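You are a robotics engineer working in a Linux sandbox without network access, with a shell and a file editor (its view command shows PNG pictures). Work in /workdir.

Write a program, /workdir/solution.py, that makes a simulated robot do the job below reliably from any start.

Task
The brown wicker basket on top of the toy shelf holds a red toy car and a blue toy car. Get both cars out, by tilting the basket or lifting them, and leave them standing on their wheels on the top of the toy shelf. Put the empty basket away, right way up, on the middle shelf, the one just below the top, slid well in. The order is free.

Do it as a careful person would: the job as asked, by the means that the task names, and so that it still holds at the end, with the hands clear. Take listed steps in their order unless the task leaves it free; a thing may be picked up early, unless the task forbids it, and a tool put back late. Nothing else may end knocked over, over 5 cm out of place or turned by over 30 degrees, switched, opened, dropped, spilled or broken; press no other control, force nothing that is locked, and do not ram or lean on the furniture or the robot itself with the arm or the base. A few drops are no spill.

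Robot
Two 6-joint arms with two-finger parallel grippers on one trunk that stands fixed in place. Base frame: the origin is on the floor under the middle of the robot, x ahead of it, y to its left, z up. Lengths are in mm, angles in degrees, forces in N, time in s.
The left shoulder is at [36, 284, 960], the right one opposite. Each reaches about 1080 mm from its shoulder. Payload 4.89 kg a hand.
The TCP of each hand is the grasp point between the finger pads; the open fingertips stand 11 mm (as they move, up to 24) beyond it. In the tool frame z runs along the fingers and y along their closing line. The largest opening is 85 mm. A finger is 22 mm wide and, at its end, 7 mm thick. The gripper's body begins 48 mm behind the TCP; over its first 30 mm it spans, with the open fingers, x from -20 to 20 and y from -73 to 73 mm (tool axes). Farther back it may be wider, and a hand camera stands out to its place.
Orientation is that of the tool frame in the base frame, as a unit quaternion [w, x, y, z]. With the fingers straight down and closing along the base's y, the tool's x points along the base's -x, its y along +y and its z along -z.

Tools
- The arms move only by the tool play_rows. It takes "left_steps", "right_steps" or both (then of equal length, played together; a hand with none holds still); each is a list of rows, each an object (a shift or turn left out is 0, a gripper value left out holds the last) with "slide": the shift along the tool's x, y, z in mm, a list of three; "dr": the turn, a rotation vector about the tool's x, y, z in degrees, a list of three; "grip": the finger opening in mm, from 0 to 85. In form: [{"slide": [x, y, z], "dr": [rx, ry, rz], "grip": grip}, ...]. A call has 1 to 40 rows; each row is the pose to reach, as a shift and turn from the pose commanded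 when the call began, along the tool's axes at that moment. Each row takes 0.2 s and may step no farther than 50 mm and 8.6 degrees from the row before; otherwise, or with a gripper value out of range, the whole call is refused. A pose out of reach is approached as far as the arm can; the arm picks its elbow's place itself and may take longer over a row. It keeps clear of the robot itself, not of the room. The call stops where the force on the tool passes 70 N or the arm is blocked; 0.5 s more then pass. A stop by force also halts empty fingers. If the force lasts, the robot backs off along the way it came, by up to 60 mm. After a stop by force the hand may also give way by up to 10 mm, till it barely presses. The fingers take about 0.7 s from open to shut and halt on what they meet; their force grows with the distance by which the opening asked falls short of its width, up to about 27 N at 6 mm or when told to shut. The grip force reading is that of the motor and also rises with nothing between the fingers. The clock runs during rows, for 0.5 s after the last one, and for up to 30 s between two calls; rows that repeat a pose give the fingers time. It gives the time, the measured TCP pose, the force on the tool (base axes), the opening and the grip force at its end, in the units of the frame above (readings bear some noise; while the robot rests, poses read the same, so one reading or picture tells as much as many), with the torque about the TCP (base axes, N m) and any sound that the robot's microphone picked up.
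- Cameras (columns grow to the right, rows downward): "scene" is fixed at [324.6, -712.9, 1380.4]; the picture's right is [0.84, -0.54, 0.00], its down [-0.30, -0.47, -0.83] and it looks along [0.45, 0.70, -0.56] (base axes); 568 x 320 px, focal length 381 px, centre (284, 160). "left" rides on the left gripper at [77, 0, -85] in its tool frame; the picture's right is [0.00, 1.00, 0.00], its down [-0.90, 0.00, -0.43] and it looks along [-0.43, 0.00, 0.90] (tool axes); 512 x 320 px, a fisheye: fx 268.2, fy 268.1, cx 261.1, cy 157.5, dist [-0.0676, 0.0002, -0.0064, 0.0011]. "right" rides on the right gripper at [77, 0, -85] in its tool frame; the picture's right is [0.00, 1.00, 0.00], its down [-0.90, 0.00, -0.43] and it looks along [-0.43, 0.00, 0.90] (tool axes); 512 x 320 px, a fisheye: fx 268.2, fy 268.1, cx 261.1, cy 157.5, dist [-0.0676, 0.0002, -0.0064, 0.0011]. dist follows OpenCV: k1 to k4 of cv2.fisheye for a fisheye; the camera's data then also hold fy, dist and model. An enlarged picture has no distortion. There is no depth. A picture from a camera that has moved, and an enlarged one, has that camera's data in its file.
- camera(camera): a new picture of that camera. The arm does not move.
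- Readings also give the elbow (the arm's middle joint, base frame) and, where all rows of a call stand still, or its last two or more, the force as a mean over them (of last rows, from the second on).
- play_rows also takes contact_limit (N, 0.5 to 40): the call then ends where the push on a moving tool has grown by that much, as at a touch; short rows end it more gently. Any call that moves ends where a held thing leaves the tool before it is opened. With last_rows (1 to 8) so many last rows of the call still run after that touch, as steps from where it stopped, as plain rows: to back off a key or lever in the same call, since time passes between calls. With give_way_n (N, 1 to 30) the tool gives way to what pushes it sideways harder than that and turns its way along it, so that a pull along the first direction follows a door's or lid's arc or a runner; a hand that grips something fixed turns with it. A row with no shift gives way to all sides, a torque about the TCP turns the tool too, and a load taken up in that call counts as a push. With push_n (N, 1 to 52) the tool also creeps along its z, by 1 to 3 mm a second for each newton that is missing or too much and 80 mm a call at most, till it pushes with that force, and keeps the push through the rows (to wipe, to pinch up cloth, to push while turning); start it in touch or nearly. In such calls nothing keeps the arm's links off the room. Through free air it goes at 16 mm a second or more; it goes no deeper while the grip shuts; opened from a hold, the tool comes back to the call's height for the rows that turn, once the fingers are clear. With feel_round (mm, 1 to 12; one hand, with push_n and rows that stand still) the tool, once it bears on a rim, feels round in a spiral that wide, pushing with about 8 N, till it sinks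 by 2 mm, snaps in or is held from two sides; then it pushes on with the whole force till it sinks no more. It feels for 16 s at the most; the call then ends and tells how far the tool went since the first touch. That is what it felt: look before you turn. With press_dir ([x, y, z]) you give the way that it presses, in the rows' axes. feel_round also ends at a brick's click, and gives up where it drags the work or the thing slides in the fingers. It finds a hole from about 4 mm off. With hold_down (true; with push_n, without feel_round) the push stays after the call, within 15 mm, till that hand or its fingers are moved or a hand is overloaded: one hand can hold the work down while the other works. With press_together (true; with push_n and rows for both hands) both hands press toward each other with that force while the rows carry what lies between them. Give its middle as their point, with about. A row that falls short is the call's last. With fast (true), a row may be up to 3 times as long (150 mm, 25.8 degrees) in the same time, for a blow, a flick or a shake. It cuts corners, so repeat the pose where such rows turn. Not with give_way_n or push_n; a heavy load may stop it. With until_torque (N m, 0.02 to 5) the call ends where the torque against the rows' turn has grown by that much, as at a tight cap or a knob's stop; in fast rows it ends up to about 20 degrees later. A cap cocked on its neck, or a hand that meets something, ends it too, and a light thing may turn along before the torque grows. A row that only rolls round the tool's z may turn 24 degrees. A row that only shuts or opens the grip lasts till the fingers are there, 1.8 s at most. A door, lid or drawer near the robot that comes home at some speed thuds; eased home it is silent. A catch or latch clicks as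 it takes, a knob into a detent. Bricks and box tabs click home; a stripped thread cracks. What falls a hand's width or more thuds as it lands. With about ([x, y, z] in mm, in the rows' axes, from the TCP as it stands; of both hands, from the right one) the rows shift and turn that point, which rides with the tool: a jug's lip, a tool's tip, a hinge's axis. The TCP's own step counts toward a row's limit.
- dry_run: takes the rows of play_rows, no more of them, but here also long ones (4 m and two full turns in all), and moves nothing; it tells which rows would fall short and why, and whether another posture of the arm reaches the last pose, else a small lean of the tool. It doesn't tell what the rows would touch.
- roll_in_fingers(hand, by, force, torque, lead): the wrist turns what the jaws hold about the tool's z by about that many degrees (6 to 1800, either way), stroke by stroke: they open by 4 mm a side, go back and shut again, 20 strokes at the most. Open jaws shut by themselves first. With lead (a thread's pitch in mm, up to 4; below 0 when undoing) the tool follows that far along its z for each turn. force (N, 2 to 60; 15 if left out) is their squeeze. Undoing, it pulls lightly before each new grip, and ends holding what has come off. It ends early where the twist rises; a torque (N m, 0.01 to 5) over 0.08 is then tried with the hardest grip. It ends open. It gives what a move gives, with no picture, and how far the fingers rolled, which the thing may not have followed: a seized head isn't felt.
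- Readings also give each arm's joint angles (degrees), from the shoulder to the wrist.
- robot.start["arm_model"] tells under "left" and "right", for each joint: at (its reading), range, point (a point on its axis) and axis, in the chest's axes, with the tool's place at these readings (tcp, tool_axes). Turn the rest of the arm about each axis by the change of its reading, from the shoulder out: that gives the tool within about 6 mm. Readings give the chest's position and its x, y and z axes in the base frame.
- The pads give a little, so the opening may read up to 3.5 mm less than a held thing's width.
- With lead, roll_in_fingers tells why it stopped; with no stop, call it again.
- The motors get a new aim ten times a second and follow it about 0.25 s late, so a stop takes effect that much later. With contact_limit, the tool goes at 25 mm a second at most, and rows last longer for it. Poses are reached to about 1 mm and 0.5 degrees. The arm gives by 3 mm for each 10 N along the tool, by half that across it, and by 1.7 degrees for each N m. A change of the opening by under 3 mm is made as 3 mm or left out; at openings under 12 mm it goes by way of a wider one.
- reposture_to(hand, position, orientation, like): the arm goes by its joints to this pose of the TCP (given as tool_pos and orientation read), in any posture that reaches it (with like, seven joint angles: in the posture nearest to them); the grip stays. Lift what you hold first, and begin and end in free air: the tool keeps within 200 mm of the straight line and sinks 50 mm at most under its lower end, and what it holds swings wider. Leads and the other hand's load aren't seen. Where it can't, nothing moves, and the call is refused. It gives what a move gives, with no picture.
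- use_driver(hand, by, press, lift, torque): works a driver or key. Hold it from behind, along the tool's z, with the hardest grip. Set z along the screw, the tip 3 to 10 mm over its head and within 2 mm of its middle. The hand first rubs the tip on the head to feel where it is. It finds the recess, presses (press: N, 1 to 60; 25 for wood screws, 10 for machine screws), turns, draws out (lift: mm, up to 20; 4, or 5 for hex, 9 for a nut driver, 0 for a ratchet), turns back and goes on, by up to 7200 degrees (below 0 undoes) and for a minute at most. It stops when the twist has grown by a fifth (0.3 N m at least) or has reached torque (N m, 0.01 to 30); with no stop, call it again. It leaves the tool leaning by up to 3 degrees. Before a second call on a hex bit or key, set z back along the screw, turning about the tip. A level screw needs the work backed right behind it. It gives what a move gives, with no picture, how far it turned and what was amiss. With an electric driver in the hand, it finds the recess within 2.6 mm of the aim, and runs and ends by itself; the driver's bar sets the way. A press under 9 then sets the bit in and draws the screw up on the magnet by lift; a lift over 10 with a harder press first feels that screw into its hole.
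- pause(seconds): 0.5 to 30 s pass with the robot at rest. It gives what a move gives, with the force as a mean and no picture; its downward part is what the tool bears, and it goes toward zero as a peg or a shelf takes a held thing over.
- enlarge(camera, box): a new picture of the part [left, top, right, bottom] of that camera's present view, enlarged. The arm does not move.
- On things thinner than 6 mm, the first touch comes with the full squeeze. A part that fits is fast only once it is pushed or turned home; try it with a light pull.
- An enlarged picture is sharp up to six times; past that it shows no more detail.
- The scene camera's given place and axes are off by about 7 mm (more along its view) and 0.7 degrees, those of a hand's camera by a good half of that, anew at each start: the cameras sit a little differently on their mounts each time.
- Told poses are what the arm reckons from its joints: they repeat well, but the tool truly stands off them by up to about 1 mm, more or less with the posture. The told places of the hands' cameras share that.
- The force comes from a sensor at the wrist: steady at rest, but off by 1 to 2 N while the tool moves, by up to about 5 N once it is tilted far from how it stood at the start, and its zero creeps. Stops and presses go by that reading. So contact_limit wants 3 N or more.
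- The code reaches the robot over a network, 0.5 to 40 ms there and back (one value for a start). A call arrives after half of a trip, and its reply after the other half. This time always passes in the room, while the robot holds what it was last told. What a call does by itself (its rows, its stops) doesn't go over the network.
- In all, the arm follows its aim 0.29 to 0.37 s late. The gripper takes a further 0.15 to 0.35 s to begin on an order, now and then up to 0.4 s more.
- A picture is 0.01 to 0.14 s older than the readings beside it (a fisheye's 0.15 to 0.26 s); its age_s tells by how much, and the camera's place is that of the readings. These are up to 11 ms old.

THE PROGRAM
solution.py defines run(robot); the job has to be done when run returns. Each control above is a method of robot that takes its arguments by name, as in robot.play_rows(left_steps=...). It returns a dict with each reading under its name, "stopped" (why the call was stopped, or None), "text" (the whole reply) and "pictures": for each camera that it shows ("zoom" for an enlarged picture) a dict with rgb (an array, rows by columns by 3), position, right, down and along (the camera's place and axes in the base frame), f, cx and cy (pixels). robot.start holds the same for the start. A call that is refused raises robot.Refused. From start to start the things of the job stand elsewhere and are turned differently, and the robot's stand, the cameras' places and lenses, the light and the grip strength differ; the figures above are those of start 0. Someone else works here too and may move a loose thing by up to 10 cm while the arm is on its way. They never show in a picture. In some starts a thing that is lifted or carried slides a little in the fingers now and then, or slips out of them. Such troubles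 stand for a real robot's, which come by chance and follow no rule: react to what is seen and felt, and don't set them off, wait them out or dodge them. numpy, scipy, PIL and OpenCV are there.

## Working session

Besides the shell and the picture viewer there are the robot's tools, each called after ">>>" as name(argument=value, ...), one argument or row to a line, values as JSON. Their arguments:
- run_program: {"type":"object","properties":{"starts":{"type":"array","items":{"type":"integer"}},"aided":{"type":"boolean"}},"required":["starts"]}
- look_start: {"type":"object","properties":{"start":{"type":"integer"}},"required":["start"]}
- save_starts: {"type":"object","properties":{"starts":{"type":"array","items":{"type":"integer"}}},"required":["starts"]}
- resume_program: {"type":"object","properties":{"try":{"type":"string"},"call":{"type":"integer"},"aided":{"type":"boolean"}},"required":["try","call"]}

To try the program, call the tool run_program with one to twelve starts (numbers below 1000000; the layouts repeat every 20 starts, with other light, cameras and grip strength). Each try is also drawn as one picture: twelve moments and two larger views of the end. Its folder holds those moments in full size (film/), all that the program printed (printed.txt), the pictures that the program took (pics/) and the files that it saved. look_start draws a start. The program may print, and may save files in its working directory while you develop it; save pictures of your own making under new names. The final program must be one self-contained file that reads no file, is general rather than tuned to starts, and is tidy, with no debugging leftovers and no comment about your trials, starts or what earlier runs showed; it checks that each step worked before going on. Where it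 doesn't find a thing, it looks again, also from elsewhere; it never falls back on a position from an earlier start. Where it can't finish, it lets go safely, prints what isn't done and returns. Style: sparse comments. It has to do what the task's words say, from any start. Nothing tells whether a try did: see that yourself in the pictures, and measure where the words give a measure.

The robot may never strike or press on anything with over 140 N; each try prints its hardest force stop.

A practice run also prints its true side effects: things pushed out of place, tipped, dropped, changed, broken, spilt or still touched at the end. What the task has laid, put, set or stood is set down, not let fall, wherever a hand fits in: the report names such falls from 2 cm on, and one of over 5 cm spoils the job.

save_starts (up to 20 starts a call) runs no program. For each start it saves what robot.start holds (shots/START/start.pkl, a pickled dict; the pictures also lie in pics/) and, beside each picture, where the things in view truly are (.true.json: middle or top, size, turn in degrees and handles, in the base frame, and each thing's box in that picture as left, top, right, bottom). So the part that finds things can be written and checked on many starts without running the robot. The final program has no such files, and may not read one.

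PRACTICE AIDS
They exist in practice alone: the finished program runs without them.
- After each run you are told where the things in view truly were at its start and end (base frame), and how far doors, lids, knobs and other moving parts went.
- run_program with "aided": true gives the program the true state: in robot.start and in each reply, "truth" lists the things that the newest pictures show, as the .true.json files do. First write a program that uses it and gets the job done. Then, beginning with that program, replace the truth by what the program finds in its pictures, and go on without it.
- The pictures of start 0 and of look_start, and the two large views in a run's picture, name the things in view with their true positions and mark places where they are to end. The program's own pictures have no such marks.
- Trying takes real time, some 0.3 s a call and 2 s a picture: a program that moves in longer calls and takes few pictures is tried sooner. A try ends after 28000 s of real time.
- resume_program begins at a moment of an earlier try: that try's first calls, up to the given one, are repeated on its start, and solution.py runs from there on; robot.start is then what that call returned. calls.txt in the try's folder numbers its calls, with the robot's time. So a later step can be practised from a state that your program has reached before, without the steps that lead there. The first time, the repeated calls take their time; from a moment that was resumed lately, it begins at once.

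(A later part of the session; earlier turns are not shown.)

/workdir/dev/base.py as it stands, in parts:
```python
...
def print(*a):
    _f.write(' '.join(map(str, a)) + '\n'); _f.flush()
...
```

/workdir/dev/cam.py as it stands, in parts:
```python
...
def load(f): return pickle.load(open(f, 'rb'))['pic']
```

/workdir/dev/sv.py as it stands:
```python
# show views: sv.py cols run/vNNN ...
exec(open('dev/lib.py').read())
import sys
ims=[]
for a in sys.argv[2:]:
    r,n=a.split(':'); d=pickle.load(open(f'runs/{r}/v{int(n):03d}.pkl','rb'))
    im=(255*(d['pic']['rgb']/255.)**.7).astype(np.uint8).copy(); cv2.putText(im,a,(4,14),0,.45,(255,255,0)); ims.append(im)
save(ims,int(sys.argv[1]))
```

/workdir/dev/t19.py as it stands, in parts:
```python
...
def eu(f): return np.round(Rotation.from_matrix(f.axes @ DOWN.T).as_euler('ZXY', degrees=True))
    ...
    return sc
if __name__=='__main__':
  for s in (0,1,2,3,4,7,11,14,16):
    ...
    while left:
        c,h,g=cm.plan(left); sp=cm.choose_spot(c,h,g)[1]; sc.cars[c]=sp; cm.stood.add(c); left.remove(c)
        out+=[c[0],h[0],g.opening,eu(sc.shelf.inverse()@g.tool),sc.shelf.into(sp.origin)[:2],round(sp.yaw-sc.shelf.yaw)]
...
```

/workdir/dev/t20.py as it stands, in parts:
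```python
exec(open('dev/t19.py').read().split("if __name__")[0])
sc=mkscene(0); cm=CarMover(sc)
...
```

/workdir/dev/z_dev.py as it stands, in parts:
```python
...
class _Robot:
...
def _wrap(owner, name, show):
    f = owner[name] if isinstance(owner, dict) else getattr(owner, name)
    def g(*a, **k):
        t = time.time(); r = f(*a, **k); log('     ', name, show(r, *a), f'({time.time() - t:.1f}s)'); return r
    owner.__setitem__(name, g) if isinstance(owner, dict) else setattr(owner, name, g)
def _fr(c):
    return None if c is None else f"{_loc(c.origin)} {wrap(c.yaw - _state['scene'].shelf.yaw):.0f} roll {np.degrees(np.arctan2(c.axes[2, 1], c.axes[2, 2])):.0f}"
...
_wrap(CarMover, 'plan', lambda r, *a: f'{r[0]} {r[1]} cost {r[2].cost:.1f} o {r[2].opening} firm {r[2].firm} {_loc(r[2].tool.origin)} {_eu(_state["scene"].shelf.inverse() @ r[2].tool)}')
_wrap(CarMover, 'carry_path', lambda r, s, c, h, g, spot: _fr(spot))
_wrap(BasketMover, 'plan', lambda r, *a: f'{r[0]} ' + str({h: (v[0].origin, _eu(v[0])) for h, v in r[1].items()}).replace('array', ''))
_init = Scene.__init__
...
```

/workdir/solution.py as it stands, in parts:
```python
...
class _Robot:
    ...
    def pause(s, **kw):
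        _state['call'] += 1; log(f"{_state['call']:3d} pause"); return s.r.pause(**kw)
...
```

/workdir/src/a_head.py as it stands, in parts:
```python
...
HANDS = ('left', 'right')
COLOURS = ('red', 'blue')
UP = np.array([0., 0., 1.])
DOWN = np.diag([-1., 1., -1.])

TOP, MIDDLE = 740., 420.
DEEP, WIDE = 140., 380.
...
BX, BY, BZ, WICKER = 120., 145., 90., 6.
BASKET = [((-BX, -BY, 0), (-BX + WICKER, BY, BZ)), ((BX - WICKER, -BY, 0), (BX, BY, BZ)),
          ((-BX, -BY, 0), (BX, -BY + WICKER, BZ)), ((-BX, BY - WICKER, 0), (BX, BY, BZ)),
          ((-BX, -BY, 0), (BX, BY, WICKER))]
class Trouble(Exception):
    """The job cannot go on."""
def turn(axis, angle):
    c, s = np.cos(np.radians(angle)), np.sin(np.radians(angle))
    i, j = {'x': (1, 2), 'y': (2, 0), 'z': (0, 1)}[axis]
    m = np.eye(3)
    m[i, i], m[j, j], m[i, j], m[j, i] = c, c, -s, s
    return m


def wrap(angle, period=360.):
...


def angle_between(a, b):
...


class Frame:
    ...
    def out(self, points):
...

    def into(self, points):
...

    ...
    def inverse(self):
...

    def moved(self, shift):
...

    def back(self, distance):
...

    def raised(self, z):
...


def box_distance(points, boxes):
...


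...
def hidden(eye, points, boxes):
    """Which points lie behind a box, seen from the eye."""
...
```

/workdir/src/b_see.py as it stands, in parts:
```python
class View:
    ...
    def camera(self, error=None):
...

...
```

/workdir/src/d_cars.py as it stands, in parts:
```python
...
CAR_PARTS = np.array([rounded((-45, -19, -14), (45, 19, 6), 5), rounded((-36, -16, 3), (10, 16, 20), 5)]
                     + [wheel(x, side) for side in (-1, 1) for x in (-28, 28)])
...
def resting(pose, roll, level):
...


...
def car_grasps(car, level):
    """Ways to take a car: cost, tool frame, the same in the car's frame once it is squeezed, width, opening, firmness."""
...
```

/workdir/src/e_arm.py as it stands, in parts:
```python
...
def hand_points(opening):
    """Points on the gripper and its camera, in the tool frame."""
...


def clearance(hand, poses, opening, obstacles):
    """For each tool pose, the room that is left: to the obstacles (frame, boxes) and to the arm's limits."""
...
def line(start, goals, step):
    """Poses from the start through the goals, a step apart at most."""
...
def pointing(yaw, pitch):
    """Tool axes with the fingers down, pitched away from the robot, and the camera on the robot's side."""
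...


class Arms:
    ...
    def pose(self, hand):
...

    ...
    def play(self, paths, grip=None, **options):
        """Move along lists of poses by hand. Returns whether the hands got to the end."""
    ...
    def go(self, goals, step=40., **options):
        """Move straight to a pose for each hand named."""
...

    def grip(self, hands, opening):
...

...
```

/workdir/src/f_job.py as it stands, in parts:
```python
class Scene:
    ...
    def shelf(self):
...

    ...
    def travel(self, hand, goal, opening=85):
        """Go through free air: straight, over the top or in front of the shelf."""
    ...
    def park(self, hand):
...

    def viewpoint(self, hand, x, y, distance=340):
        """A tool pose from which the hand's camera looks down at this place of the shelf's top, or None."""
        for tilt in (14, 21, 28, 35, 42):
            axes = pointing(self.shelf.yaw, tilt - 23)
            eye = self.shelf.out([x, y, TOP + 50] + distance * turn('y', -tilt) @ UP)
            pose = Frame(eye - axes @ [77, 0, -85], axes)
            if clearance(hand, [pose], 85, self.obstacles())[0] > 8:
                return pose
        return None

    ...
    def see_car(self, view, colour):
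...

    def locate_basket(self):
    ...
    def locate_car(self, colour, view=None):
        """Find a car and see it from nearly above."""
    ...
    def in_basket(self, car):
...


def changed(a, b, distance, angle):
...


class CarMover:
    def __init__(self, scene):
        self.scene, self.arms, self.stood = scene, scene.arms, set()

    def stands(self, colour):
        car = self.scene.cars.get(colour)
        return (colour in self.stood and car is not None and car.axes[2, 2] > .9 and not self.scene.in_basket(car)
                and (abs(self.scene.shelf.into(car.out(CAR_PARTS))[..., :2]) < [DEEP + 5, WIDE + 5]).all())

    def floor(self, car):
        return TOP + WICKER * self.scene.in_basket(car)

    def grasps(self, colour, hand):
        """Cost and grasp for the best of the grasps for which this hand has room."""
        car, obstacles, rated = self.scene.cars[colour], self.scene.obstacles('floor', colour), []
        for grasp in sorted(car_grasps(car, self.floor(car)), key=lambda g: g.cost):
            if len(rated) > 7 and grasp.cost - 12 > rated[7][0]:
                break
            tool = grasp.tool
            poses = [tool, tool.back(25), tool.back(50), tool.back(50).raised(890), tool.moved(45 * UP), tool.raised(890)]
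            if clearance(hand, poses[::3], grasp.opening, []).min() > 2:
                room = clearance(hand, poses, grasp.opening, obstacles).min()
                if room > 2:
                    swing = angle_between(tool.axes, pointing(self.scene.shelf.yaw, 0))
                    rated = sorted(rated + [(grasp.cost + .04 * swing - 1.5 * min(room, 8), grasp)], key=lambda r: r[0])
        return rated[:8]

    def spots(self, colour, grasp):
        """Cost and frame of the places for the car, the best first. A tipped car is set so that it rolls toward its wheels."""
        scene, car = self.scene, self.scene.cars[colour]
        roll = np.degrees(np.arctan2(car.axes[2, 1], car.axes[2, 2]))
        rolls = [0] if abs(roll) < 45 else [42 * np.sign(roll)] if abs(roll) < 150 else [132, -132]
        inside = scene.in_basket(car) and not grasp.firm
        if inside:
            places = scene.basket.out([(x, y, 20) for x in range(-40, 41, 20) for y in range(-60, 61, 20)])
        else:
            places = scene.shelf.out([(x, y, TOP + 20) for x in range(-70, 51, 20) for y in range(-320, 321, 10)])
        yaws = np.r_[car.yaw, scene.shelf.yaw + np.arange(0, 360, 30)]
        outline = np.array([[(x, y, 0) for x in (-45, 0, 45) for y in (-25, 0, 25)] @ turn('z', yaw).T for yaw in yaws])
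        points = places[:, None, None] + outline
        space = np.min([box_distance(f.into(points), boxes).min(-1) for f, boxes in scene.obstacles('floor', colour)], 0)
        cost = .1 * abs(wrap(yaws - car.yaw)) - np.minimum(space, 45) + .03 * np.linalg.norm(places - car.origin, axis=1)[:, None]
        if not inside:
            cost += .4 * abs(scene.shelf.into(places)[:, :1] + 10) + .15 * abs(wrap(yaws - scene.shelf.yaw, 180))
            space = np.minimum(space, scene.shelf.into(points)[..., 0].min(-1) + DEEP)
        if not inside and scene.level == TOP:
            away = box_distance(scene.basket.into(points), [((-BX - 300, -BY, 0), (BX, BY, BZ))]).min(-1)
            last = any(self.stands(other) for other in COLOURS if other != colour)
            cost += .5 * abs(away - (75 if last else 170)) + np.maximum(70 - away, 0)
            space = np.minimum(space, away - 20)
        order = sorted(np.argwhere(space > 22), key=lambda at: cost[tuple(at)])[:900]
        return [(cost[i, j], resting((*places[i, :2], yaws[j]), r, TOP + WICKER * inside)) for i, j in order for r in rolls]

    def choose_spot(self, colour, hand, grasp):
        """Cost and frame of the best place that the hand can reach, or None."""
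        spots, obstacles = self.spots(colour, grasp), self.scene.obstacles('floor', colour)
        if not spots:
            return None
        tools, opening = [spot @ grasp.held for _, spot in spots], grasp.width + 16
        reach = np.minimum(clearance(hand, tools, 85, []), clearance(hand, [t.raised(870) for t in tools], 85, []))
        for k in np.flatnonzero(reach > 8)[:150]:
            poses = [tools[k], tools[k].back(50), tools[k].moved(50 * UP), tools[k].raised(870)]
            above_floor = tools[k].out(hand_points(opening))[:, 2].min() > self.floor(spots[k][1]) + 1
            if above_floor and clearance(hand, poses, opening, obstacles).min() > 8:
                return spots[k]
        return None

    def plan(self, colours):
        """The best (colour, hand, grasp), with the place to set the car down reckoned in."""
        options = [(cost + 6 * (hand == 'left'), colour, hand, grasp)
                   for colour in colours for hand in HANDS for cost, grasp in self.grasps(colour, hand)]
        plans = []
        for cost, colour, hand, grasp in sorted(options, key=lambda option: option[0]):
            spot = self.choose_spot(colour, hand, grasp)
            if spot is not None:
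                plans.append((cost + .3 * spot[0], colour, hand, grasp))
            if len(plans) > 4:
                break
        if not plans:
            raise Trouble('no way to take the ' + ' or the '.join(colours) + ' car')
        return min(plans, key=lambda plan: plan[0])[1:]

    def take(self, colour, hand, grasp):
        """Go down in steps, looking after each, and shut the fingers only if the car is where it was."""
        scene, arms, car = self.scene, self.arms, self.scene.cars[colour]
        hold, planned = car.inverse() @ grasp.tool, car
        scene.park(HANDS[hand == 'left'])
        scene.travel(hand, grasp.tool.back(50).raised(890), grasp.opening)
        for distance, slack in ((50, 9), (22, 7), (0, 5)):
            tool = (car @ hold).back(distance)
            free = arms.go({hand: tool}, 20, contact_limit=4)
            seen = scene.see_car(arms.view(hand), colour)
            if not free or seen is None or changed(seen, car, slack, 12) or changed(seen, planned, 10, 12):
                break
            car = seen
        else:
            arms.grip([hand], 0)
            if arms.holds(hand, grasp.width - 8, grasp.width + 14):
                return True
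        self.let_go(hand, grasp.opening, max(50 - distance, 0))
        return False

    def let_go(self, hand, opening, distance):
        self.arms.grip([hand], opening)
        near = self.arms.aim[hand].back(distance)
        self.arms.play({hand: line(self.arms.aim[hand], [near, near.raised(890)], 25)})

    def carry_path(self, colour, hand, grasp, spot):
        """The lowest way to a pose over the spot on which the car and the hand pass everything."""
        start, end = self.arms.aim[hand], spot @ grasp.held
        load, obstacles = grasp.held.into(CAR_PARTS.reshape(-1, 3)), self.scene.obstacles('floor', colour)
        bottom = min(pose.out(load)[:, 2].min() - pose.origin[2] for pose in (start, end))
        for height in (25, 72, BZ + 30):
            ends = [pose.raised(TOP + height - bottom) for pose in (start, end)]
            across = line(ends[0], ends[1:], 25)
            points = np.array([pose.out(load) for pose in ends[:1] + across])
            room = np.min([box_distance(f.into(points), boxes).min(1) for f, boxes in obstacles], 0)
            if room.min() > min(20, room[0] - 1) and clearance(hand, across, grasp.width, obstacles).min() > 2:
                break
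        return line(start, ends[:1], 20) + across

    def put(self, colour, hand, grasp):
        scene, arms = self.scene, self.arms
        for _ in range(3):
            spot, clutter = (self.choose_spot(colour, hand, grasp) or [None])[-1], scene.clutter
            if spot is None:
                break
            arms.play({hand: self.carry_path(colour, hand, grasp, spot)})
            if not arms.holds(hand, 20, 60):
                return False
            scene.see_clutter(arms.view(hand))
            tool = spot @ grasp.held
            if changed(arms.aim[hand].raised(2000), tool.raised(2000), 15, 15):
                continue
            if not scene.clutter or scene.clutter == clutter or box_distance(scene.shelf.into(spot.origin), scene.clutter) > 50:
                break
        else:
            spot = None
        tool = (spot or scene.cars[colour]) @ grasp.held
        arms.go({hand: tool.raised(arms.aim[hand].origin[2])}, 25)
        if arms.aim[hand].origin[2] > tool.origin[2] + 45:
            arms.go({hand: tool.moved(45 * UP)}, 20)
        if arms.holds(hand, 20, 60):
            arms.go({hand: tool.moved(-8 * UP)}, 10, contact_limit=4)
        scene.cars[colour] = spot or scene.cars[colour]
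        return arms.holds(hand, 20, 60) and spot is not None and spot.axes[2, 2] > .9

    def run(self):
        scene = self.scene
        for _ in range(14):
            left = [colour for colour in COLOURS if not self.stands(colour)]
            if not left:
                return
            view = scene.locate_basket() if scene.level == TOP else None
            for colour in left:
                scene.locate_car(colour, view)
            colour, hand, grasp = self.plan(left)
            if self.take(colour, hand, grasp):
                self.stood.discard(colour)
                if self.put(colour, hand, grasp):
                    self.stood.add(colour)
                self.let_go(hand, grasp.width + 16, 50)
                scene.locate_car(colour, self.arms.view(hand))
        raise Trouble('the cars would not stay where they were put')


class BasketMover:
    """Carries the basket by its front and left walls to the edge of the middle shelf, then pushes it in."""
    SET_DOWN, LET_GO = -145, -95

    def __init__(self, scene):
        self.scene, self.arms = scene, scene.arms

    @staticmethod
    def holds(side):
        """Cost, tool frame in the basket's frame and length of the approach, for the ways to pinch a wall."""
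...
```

```bash
cd /workdir && python3 dev/sv.py 2 013_start2:35 014_start24:64 014_start27:50 014_start6:37; grep -A1 -B3 '^ 64 ' runs/014_start24/log.txt | cut -c1-150;  grep -A12 -B5 '^ 50 ' runs/014_start27/log.txt | cut -c1-150; grep -h 'left the tool' runs/014*/log.txt | cut -c1-100;  grep  ' stopped in row' runs/014*/log.txt | awk '$7<800 && $7>755 || $6<800 && $6>755' | cut -c6-90 | head -50
```

```text
 62 cam right # car [-16  38 760] 178 t0; car [ -9  91 760] -179 t0; basket [  -7 -233  785] -0 t0
      find_car red [-21  38 760] 180 roll 0 (0.2s)
 63 play r t107 [ -8  38 789] F [ 0 -1  0] o 72.4 0 
 64 cam right # car [-16  38 760] 178 t0; car [ -9  91 760] -179 t0; basket [  -7 -233  785] -0 t0
      find_car red [-21  38 760] 179 roll 0 (0.2s)
 46 play r t73 [  8  61 890] F [0 0 1] o 64.0 0 
 47 play r t76 [  9  61 821] F [0 0 1] o 64.0 0 
 48 cam right # car [ -2  81 760] -148 t0; car [ -9 151 760] 180 t0; basket [  -6 -178  785] -0 t0
      find_car red [ -4  80 760] -147 roll 0 (0.2s)
 49 play r t78 [  3  68 794] F [0 0 0] o 64.0 0 
 50 cam right # car [ -2  81 760] -148 t0; car [ -9 151 760] 180 t0; basket [  -6 -178  785] -0 t0
      find_car red [ -5  79 760] -147 roll 0 (0.3s)
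 51 play r t80 [ -2  74 774] F [0 0 0] o 64.0 0 
 52 cam right # car [ -2  81 760] -148 t0; car [ -9 151 760] 180 t0; basket [  -6 -178  785] -0 t0
      find_car red [ -5  79 760] -147 roll 0 (0.2s)
 53 play r t82 [ -1  74 775] F [-2  0  5] o 40.0 42 
      carry_path [-10  60 760] -180 roll 0 (0.0s)
 54 play r t85 [-10  60 805] F [0 0 0] o 40.0 42 
 55 cam right # car [ -7  62 791] 180 t11; car [ -9 151 760] 180 t0; basket [  -6 -178  785] -0 t0
 56 play r t86 [-10  60 805] F [0 0 0] o 40.0 42 
 57 play r t88 [-11  61 778] F [0 0 0] o 40.0 41 stopped in row 4 (right hand): the force on the tool changed by as much as 
 58 play r t89 [-11  61 778] F [0 0 0] o 54.4 0 
 59 play r t91 [-10  60 890] F [0 0 0] o 54.4 0 
 16 play r t33 [-11 225 886] F [0 0 0] o 17.5 2 stopped in row 22 (right hand): the held thing left 
 49 play r t80 [-43 -30 855] F [0 0 0] o 17.8 2 stopped in row 5 (right hand): the held thing left t
 34 play r t62 [-11   0 886] F [0 0 0] o 26.4 2 stopped in row 13 (right hand): the held thing left 
 50 play r t86 [-10   0 806] F [0 0 0] o 16.5 1 stopped in row 6 (right hand): the held thing left t
 16 play r t28 [  -9 -107  853] F [0 0 0] o 0.0 28 stopped in row 5 (right hand): the held thing lef
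 30 play r t48 [  -8 -226  863] F [0 0 0] o 0.0 16 stopped in row 5 (right hand): the held thing lef
 38 play r t61 [-10  60 803] F [0 0 1] o 0.0 35 stopped in row 2 (right hand): the held thing left t
 34 play r t59 [-11   0 887] F [ 0 -1  0] o 3.6 2 stopped in row 13 (right hand): the held thing lef
 16 play r t28 [  -6 -227  868] F [0 0 0] o 22.5 2 stopped in row 6 (right hand): the held thing lef
 16 play r t29 [  -7 -238  862] F [0 0 0] o 0.0 33 stopped in row 5 (right hand): the held thing lef
 37 play r t66 [-11 150 887] F [0 0 0] o 26.7 0 stopped in row 21 (right hand): the held thing left 
```

View /workdir/dev/v.png

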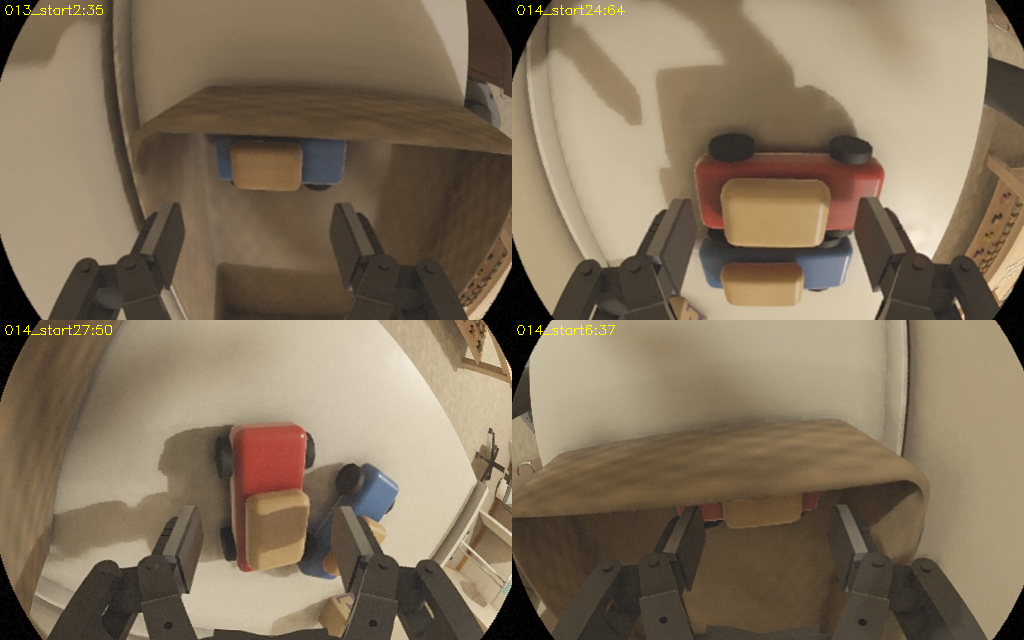

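```bash
cd /workdir && for f in runs/014*/log.txt; do grep -q 'left the tool' $f && { echo == $f; grep -B2 -A3 'left the tool' $f | grep -v 'o 54\.\|o 6[12]\.\|^--' | sed 's/; basket.*//; s/stopped in//; s/(right hand): the held.*/OUT/; s/cam right//' | cut -c1-120; }; done
```

```text
== runs/014_start1/log.txt
 15 play r t28 [ -43 -150  772] F [ 1 -1  0] o 38.1 23 
      carry_path [-10 230 760] -180 roll 0 (0.1s)
 16 play r t33 [-11 225 886] F [0 0 0] o 17.5 2  row 22 OUT
 17 play r t34 [-10 225 886] F [0 0 0] o 53.5 0 
 18 play r t36 [-10 225 936] F [ 0 -1 -1] o 53.5 0 
 19  # car [-41 -30 766] 179 t0; car [-84 162 760] 170 t0
 48 play r t78 [-43 -30 774] F [0 0 0] o 38.1 23 
      carry_path [-10 150 760] 179 roll 0 (0.0s)
 49 play r t80 [-43 -30 855] F [0 0 0] o 17.8 2  row 5 OUT
 52  # car [-46 -26 766] -149 t0; car [ -8 241 760] -180 t0
== runs/014_start24/log.txt
 33 play r t58 [  -9 -173  773] F [0 1 0] o 38.1 28 
      carry_path [-10   0 760] 180 roll 0 (0.0s)
 34 play r t62 [-11   0 886] F [0 0 0] o 26.4 2  row 13 OUT
 35 play r t63 [-11   0 886] F [0 0 0] o 53.7 0 
 36 play r t65 [-11   0 937] F [0 0 0] o 53.7 0 
 37  # car [-35  27 760] 168 t0; car [ -9  90 760] 179 t0
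 49 play r t84 [-39  22 775] F [-2  0  4] o 40.0 28 
      carry_path [-10   0 760] -180 roll 0 (0.0s)
 50 play r t86 [-10   0 806] F [0 0 0] o 16.5 1  row 6 OUT
 53  # car [-16  38 760] 178 t0; car [ -9  91 760] -179 t0
== runs/014_start25/log.txt
 15 play r t26 [  -9 -107  772] F [ 0 -1  0] o 38.1 39 
      carry_path [-10 160 760] -180 roll 0 (0.0s)
 16 play r t28 [  -9 -107  853] F [0 0 0] o 0.0 28  row 5 OUT
 17 play r t29 [  -9 -107  853] F [0 0 0] o 53.6 0 
 18 play r t31 [ -10 -107  903] F [0 0 0] o 53.6 0 
 19  # car [ -17 -107  766] 152 t0; car [  -7 -226  766] -180 t0
 29 play r t46 [  -8 -226  772] F [0 0 1] o 38.1 38 
      carry_path [-10 160 760] -180 roll 0 (0.0s)
 30 play r t48 [  -8 -226  863] F [0 0 0] o 0.0 16  row 5 OUT
 33  # car [ -17 -107  766] 152 t0; car [ -10 -224  766] 161 t0
== runs/014_start27/log.txt
 36 play r t58 [-10  60 887] F [0 0 0] o 38.1 43 
 37 play r t60 [-10  60 812] F [0 0 0] o 38.1 43 
 38 play r t61 [-10  60 803] F [0 0 1] o 0.0 35  row 2 OUT
 41  # car [ -2  81 760] -148 t0; car [ -9 151 760] 180 t0
== runs/014_start4/log.txt
 33 play r t56 [  -9 -174  773] F [0 0 1] o 38.0 21 
      carry_path [-10   0 760] 180 roll 0 (0.0s)
 34 play r t59 [-11   0 887] F [ 0 -1  0] o 3.6 2  row 13 OUT
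 37  # car [-542 -235   23] -11 t115; car [ -8  91 760] 180 t0
== runs/014_start5/log.txt
 15 play r t26 [  -6 -227  773] F [ 0 -1  0] o 38.0 26 
      carry_path [-10 160 760] 180 roll 0 (0.0s)
 16 play r t28 [  -6 -227  868] F [0 0 0] o 22.5 2  row 6 OUT
 17 play r t30 [  -6 -227  868] F [ 0 -1  0] o 53.5 0 
 18 play r t31 [  -6 -227  918] F [0 0 0] o 53.5 0 
 19  # car [  -5 -106  766] 180 t0; car [ -11 -239  766] 115 t0
== runs/014_start7/log.txt
 15 play r t28 [  -6 -238  772] F [0 0 0] o 38.0 41 
      carry_path [-10 150 760] -180 roll 0 (0.0s)
 16 play r t29 [  -7 -238  862] F [0 0 0] o 0.0 33  row 5 OUT
 19  # car [  -5 -119  766] -180 t0; car [ -12 -221  766] 172 t0
 36 play r t61 [ -13 -219  772] F [0 0 1] o 38.0 40 
      carry_path [-10 150 760] -180 roll 0 (0.0s)
 37 play r t66 [-11 150 887] F [0 0 0] o 26.7 0  row 21 OUT
 38 play r t68 [-11 150 887] F [0 0 0] o 53.5 0 
 39 play r t69 [-11 150 936] F [0 0 0] o 53.5 0 
 40  # car [-62 -75 766] -178 t0; car [ -9 139 760] -160 t0
```

```bash
cd /workdir && cat > dev/x1.py <<'E'

import pickle
G=0; PLAIN=True
def run(robot):
    import glob
    A=Arms(robot); h='right'; t0=A.aim[h]
    f=[pickle.load(open(f,'rb')) for f in sorted(glob.glob('/workdir/runs/014_start3/v*.pkl'))[-1:]][0]
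    def cars(): return [(np.round(t['centre']).astype(int).tolist(),round(t['yaw']),round(t['tilt'])) for t in robot.camera(camera=h)['truth'] if t['name'].endswith('car')]
    for k in range(6):
        A.grip([h],0); start=A.aim[h]; up=start.raised(887); 
        A.play({h:line(start,[up],20)+line(up,[Frame((715,0,887),DOWN)],25)})
        A.grip([h],64); robot.pause(seconds=1); C=cars(); print(C,A.readings['stopped'])
        c=min(C,key=lambda c:np.hypot(c[0][0]-715,c[0][1]))
        if c[2]>5 or c[0][2]<700: break
        t=Frame((*c[0][:2],767),pointing(wrap(c[1]+90,180),0)); A.go({h:t.raised(850)}); A.go({h:t},20)
E
cat src/a_head.py src/b_see.py src/e_arm.py dev/x1.py > solution.py; sed -n '13,20p' runs/014_start3/log.txt | cut -c1-100; grep -n grip runs/014_start3/calls.txt | head -3; grep '^ 1[45] ' runs/014_start3/log.txt | cut -c1-80
```

```text
      find_car blue [  -7 -185  766] 178 roll 0 (0.3s)
      plan blue right cost 1.5 o 64 firm True [  -7 -185  772] [-2.  0.  0.] (1.9s)
  8 play r t20 [  -7 -186  890] F [0 0 0] o 64.4 0 
  9 play r t23 [  -6 -186  822] F [0 0 0] o 64.4 0 
 10 cam right # car [ -5 -65 766] -180 t0; car [  -5 -185  766] -180 t0; basket [  -5 -125  785] 0 t
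      find_car blue [  -7 -185  766] -180 roll 0 (0.2s)
 11 play r t25 [  -7 -186  794] F [0 0 0] o 64.4 0 
 12 cam right # car [ -5 -65 766] -180 t0; car [  -5 -185  766] -180 t0; basket [  -5 -125  785] 0 t
 14 cam right # car [ -5 -65 766] -180 t0; car [  -5 -185  766] -180 t0; basket 
 15 play r t28 [  -6 -185  772] F [ 1 -1  0] o 38.0 40 
```

>>> resume_program(
  try="014_start3",
  call=14,
  aided=true,
)

```text
start 3: the program ran to its end; ended at 46 s after 12 calls; force stops 0; side effects: toy car tipped; toy car was dropped, not set down; toy car was let fall 11 cm into its place; picture: runs/015_start3/film.png
truly, at the start (base frame, mm): toy car middle [720.0, -166.0, 766.0], turned -90.0 degrees; toy shelf top shelf top [725.0, -100.0, 740.0], turned -90.0 degrees; toy car middle [720.0, -286.0, 766.0], turned -90.0 degrees; apple basket middle [720.0, -226.0, 785.0], turned 0.0 degrees; letter block middle [806.0, 192.0, 760.0], turned -67.0 degrees; family room light switch middle [867.0, 230.0, 1173.0], turned to 25.0 degrees (shut -25.0, open 25.0)
truly, at the end (base frame, mm): toy car middle [720.0, -166.0, 766.0], turned -90.0 degrees; toy shelf top shelf top [725.0, -100.0, 740.0], turned -90.0 degrees; toy car middle [706.0, -21.0, 763.0], turned 36.0 degrees; apple basket middle [720.0, -226.0, 785.0], turned 0.0 degrees; letter block middle [806.0, 192.0, 760.0], turned -67.0 degrees; family room light switch middle [867.0, 230.0, 1173.0], turned to 25.0 degrees (shut -25.0, open 25.0)
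truly, parts that move: family room light switch turns from -25 (shut) to 25 (open) degrees: 25 at the start, 25 to 25 on the way, 25 at the end
[([720, -166, 766], -90, 0), ([713, 1, 760], -88, 0)] None
[([720, -166, 766], -90, 0), ([706, -21, 763], 36, 115)] None
```

```bash
cd /workdir && python3 - <<'E'
s=open('src/f_job.py').read()
a=s.index("class CarMover:"); b=s.index("class BasketMover:")
new='''class CarMover:
    def __init__(self, scene):
        self.scene, self.arms, self.stood, self.missed = scene, scene.arms, set(), []

    def stands(self, colour):
        car = self.scene.cars.get(colour)
        return (colour in self.stood and car is not None and car.axes[2, 2] > .9 and not self.scene.in_basket(car)
                and (abs(self.scene.shelf.into(car.out(CAR_PARTS))[..., :2]) < [DEEP + 5, WIDE + 5]).all())

    def floor(self, car):
        return TOP + WICKER * self.scene.in_basket(car)

    def covered(self, car, tool):
        """The share of the car that the basket hides from the camera of a hand at this pose."""
        basket = self.scene.basket
        return hidden(basket.into(tool.out(LENS)), basket.into(car.out(CAR_PARTS[0])), BASKET[:4]).mean()

    def grasps(self, colour, hand):
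        """Cost and grasp for the best of the grasps for which this hand has room."""
        car, obstacles, rated = self.scene.cars[colour], self.scene.obstacles('floor', colour), []
        for grasp in sorted(car_grasps(car, self.floor(car)), key=lambda g: g.cost):
            if len(rated) > 7 and grasp.cost - 12 > rated[7][0]:
                break
            tool = grasp.tool
            poses = [tool, tool.back(25), tool.back(50), tool.back(50).raised(890), tool.moved(45 * UP), tool.raised(890)]
            if clearance(hand, poses[::3], grasp.opening, []).min() > 2:
                room = clearance(hand, poses, grasp.opening, obstacles).min()
                if room > 2:
                    cost = grasp.cost + .03 * angle_between(tool.axes, pointing(self.scene.shelf.yaw, 0))
                    cost += 10 * self.covered(car, tool) + 8 * sum(not changed(tool, old, 12, 20) for old in self.missed)
                    rated = sorted(rated + [(cost - 1.5 * min(room, 8), grasp)], key=lambda r: r[0])
        return rated[:8]

    def spots(self, colour, grasp):
        """Cost and frame of the places for the car, the best first.

        A car is best stood along the shelf, where it cannot roll off. A tipped one is set so that it
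        falls toward its wheels, and one that is held by its cab only is just moved clear of the basket's wall.
        """
        scene, car = self.scene, self.scene.cars[colour]
        roll = np.degrees(np.arctan2(car.axes[2, 1], car.axes[2, 2]))
        rolls = [0] if abs(roll) < 45 else [42 * np.sign(roll)] if abs(roll) < 150 else [132, -132]
        inside = scene.in_basket(car) and not grasp.firm
        if inside:
            places = scene.basket.out([(x, y, 20) for x in range(-40, 41, 20) for y in range(-60, 61, 20)])
        else:
            places = scene.shelf.out([(x, y, TOP + 20) for x in range(-60, 61, 15) for y in range(-315, 316, 15)])
        yaws = np.r_[car.yaw, scene.shelf.yaw + np.arange(0, 360, 45)]
        outline = np.array([[(x, y, 0) for x in (-45, 0, 45) for y in (-25, 0, 25)] @ turn('z', yaw).T for yaw in yaws])
        points = places[:, None, None] + outline
        space = np.min([box_distance(f.into(points), boxes).min(-1) for f, boxes in scene.obstacles('floor', colour)], 0)
        cost = .1 * abs(wrap(yaws - car.yaw)) + .03 * np.linalg.norm(places - car.origin, axis=1)[:, None]
        cost -= np.minimum(space, 70 if inside else 35)
        if not inside:
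            cost += .3 * abs(scene.shelf.into(places)[:, :1] - 15) + .5 * abs(wrap(yaws - scene.shelf.yaw - 90, 180))
        if not inside and scene.level == TOP:
            away = box_distance(scene.basket.into(points), [((-BX - 300, -BY, 0), (BX, BY, BZ))]).min(-1)
            last = any(self.stands(other) for other in COLOURS if other != colour)
            cost += .4 * abs(away - (55 if last else 180))
            space = np.minimum(space, away - 23)
        order = sorted(np.argwhere(space > 22), key=lambda at: cost[tuple(at)])[:900]
        return [(cost[i, j], resting((*places[i, :2], yaws[j]), r, TOP + WICKER * inside)) for i, j in order for r in rolls]

    def carry_path(self, colour, hand, grasp, start, end):
        """The way to just over the end, or None. The car is turned first and kept as low as it can pass."""
        load, obstacles = grasp.held.into(CAR_PARTS.reshape(-1, 3)), self.scene.obstacles('floor', colour)
        track = [start] + line(start, [Frame(start.origin, end.axes), end], 30)
        levels, rooms = [], []
        for height in (32, 75, BZ + 30):
            poses = [pose.moved(UP * (TOP + height - pose.out(load)[:, 2].min())) for pose in track]
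            points = np.array([pose.out(load) for pose in poses])
            passes = np.min([box_distance(frame.into(points), boxes).min(1) for frame, boxes in obstacles], 0)
            levels.append(poses)
            rooms.append(np.minimum(passes - 20, clearance(hand, poses, grasp.width, obstacles) - 6))
        free = np.array(rooms) > 0
        need = np.where(free.any(0), free.argmax(0), 2)
        need = np.maximum(need[:-1], need[1:])
        need = np.minimum(np.maximum.accumulate(need), np.maximum.accumulate(need[::-1])[::-1])
        if min(min(rooms[level][k:k + 2]) for k, level in enumerate(need)) < -4:
            return None
        stops = [pose for k, level in enumerate(need) for pose in levels[level][k:k + 2]] + [levels[0][-1]]
        return line(start, [b for a, b in zip([start] + stops, stops) if changed(a, b, .1, .1)], 32)

    def choose_spot(self, colour, hand, grasp, start):
        """Cost, frame and way for the best place that the hand can bring the car to, or None."""
        spots, obstacles = self.spots(colour, grasp), self.scene.obstacles('floor', colour)
        if not spots:
            return None
        tools, opening, blocked = [spot @ grasp.held for _, spot in spots], grasp.width + 16, []
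        reach = np.minimum(clearance(hand, tools, 85, []), clearance(hand, [t.raised(880) for t in tools], 85, []))
        for k in np.flatnonzero(reach > 8)[:300]:
            tool, (cost, spot) = tools[k], spots[k]
            if sum(angle_between(tool.axes, axes) < 5 for axes in blocked) > 1:
                continue
            poses = [tool, tool.back(50), tool.moved(50 * UP), tool.raised(880)]
            above_floor = tool.out(hand_points(opening))[:, 2].min() > self.floor(spot) + 1
            if above_floor and clearance(hand, poses, opening, obstacles).min() > 8:
                path = self.carry_path(colour, hand, grasp, start, tool)
                if path is not None:
                    return cost, spot, path
                blocked.append(tool.axes)
        return None

    def plan(self, colours):
        """The best (colour, hand, grasp), with the place to set the car down reckoned in."""
        plans = []
        for colour, hand in itertools.product(colours, HANDS):
            found = 0
            for cost, grasp in self.grasps(colour, hand):
                choice = self.choose_spot(colour, hand, grasp, grasp.tool)
                if choice is not None:
                    plans.append((cost + 4 * (hand == 'left') + .3 * choice[0], colour, hand, grasp))
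                    found += 1
                if found == 3:
                    break
        if not plans:
            raise Trouble('no way to take the ' + ' or the '.join(colours) + ' car')
        return min(plans, key=lambda plan: plan[0])[1:]

    def take(self, colour, hand, grasp):
        """Go down in steps, looking after each, and shut the fingers only if the car is where it was."""
        scene, arms, car = self.scene, self.arms, self.scene.cars[colour]
        hold, planned = car.inverse() @ grasp.tool, car
        scene.park(HANDS[hand == 'left'])
        scene.travel(hand, grasp.tool.back(50).raised(890), grasp.opening)
        for distance, slack in ((50, 9), (22, 7), (0, 5)):
            if not arms.go({hand: (car @ hold).back(distance)}, 20, contact_limit=4):
                break
            seen = scene.see_car(arms.view(hand), colour)
            if self.covered(car, arms.aim[hand]) > .4 and (seen is None or not changed(seen, car, 12, 25)):
                scene.cars[colour] = car
            elif seen is None or changed(seen, car, slack, 12) or changed(seen, planned, 10, 12):
                break
            else:
                car = seen
        else:
            arms.grip([hand], grasp.width - 8)
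            if arms.holds(hand, grasp.width - 7, grasp.width + 14):
                return True
        self.missed.append(grasp.tool)
        self.let_go(hand, grasp.opening, max(50 - distance, 0))
        return False

    def let_go(self, hand, opening, distance):
        self.arms.grip([hand], opening)
        near = self.arms.aim[hand].back(distance)
        self.arms.play({hand: line(self.arms.aim[hand], [near, near.raised(890)], 25)})

    def put(self, colour, hand, grasp):
        """Returns whether the car was still in the fingers when it touched down, right way up."""
        scene, arms = self.scene, self.arms
        choice = self.choose_spot(colour, hand, grasp, arms.aim[hand])
        if choice is None:
            self.missed.append(grasp.tool)
            return False
        _, spot, path = choice
        arrived = arms.play({hand: path})
        if arms.holds(hand, 20, 60):
            drop = arms.aim[hand].origin[2] - (spot @ grasp.held).origin[2] + 8
            arms.go({hand: arms.aim[hand].moved(-drop * UP)}, 10, contact_limit=4)
        scene.cars[colour] = spot
        return arrived and arms.holds(hand, 20, 60) and spot.axes[2, 2] > .9

    def run(self):
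        scene = self.scene
        for _ in range(16):
            view = scene.locate_basket() if scene.level == TOP else None
            for colour in COLOURS:
                if view is not None:
                    scene.see_car(view, colour)
                if not self.stands(colour):
                    scene.locate_car(colour, view)
            left = [colour for colour in COLOURS if not self.stands(colour)]
            if not left:
                return
            colour, hand, grasp = self.plan(left)
            if self.take(colour, hand, grasp):
                self.stood.discard(colour)
                if self.put(colour, hand, grasp):
                    self.stood.add(colour)
                self.let_go(hand, grasp.width + 16, 50)
                scene.locate_car(colour, self.arms.view(hand))
        raise Trouble('the cars could not be taken and set down')


'''
s=s[:a]+new+s[b:]
s=s.replace("eye - axes @ [77, 0, -85]","eye - axes @ LENS")
open('src/f_job.py','w').write(s)
s=open('src/a_head.py').read()
s=s.replace("DOWN = np.diag([-1., 1., -1.])\n","DOWN = np.diag([-1., 1., -1.])\nLENS = np.array([77., 0., -85.])\n")
open('src/a_head.py','w').write(s)
s=open('dev/z_dev.py').read()
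s=s.replace("_wrap(CarMover, 'carry_path', lambda r, s, c, h, g, spot: _fr(spot))\n","_wrap(CarMover, 'put', lambda r, s, c, *a: f'{r} {_fr(s.scene.cars[c])}')\n")
open('dev/z_dev.py','w').write(s)
s=open('dev/t19.py').read()
s=s.replace("sp=cm.choose_spot(c,h,g)[1];","_,sp,path=cm.choose_spot(c,h,g,g.tool); PATHS.append([(*np.round(sc.shelf.into(p.origin)).astype(int).tolist(),int(eu(sc.shelf.inverse()@p)[0])) for p in path]);").replace("if __name__","PATHS=[]\nif __name__")
s+="  for p in PATHS[:2]+PATHS[6:8]: print(*p)\n"
open('dev/t19.py','w').write(s)
E
python3 dev/t19.py | sed 's/|.*push//'
```

```text
0 [831 53 45.] [-57.3 -89.8] r r 64 [-0 0 0.] [-60 270.] 90 b r 64 [-0 -9 -0.] [ 0 150.] 90  27 -35.0 14.3
1 [760 -18 45.] [-40.3 -89.8] r r 64 [-0 0 0.] [-60 285.] 90 b r 64 [-0 0 0.] [ 15 150.] 90  27 -35.0 31.7
2 [725  0  0.] [-34 -90.] r l 64 [-0 0 0.] [-30 285.] 90 b r 64 [-0 0 0.] [ 0 150.] 90  24 -35.0 5.3
3 [ 725 -100  0.] [ -5 -126.] r r 64 [-0 0 0.] [-30 240.] 90 b r 64 [-0 0 0.] [ 15 120.] 90  24 -35.0 14.3
4 [725  0  0.] [ -5 -234.] r r 64 [-0 0 0.] [-30 135.] 90 b r 64 [-0 0 0.] [15 15.] 90  24 -35.0 22.7
7 [725 -50  0.] [ -5 -179.] r r 64 [-0 0 0.] [-15 180.] 90 b r 64 [-0 0 0.] [15 60.] 90  24 -35.0 14.5
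11 [831 53 45.] [-44.5 -89.8] r r 64 [-0 0 0.] [-60 285.] 90 b r 64 [ -0  0 -12.] [ 15 150.] 90  27 -35.0 25.8
14 [ 725 -100  0.] [ -5 -138.] r r 64 [-0 0 0.] [-15 225.] 90 b r 64 [-0 0 0.] [ 15 105.] 90  24 -35.0 24.3
16 [831 53 45.] [-54.4 -89.8] r r 64 [-0 0 0.] [-60 270.] 90 b r 64 [-0 -9 -0.] [ 0 150.] 90  27 -35.0 15.5
(-57, -30, 798, 0) (-57, -30, 798, -7) (-57, -30, 798, -14) (-57, -30, 798, -21) (-57, -30, 798, -28) (-57, -30, 798, -35) (-57, -30, 798, -42) (-57, -30, 798, -48) (-57, -30, 798, -55) (-57, -30, 798, -62) (-57, -30, 798, -69) (-57, -30, 798, -76) (-57, -30, 798, -83) (-57, -30, 798, -90) (-57, -30, 828, -90) (-57, -30, 857, -90) (-57, -30, 886, -90) (-58, 0, 886, -90) (-58, 30, 886, -90) (-58, 60, 886, -90) (-58, 90, 886, -90) (-59, 120, 886, -90) (-59, 150, 886, -90) (-59, 150, 857, -90) (-59, 150, 828, -90) (-59, 150, 798, -90) (-59, 180, 798, -90) (-59, 210, 798, -90) (-60, 240, 798, -90) (-60, 270, 798, -90)
(-57, -147, 806, 0) (-57, -147, 806, -7) (-57, -147, 806, -14) (-57, -147, 806, -21) (-57, -147, 806, -28) (-57, -147, 806, -35) (-57, -147, 805, -42) (-57, -147, 805, -49) (-57, -147, 805, -56) (-57, -147, 804, -62) (-57, -147, 804, -69) (-57, -147, 803, -76) (-57, -147, 803, -83) (-57, -147, 802, -90) (-52, -120, 802, -90) (-47, -93, 802, -90) (-42, -66, 802, -90) (-36, -39, 802, -90) (-36, -39, 832, -90) (-36, -39, 861, -90) (-36, -39, 890, -90) (-31, -12, 890, -90) (-26, 15, 890, -90) (-21, 42, 890, -90) (-16, 69, 890, -90) (-10, 96, 890, -90) (-5, 123, 890, -90) (-5, 123, 861, -90) (-5, 123, 832, -90) (-5, 123, 802, -90) (0, 150, 802, -90)
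(-5, -66, 798, 0) (-5, -66, 798, -7) (-5, -66, 798, -14) (-5, -66, 798, -21) (-5, -66, 798, -28) (-5, -66, 798, -35) (-5, -66, 798, -42) (-5, -66, 798, -48) (-5, -66, 798, -55) (-5, -66, 798, -62) (-5, -66, 798, -69) (-5, -66, 798, -76) (-5, -66, 798, -83) (-5, -66, 798, -90) (-5, -66, 828, -90) (-5, -66, 857, -90) (-5, -66, 886, -90) (-7, -38, 886, -90) (-10, -10, 886, -90) (-12, 17, 886, -90) (-14, 45, 886, -90) (-16, 73, 886, -90) (-19, 101, 886, -90) (-19, 101, 857, -90) (-19, 101, 828, -90) (-19, 101, 798, -90) (-21, 129, 798, -90) (-23, 157, 798, -90) (-25, 184, 798, -90) (-28, 212, 798, -90) (-30, 240, 798, -90)
(-5, -186, 798, 0) (-5, -186, 798, -7) (-5, -186, 798, -14) (-5, -186, 798, -21) (-5, -186, 798, -28) (-5, -186, 798, -35) (-5, -186, 798, -42) (-5, -186, 798, -48) (-5, -186, 798, -55) (-5, -186, 798, -62) (-5, -186, 798, -69) (-5, -186, 798, -76) (-5, -186, 798, -83) (-5, -186, 798, -90) (-3, -158, 798, -90) (-1, -130, 798, -90) (0, -103, 798, -90) (2, -75, 798, -90) (2, -75, 828, -90) (2, -75, 857, -90) (2, -75, 886, -90) (4, -47, 886, -90) (6, -19, 886, -90) (8, 9, 886, -90) (10, 37, 886, -90) (11, 64, 886, -90) (13, 92, 886, -90) (13, 92, 857, -90) (13, 92, 828, -90) (13, 92, 798, -90) (15, 120, 798, -90)
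```

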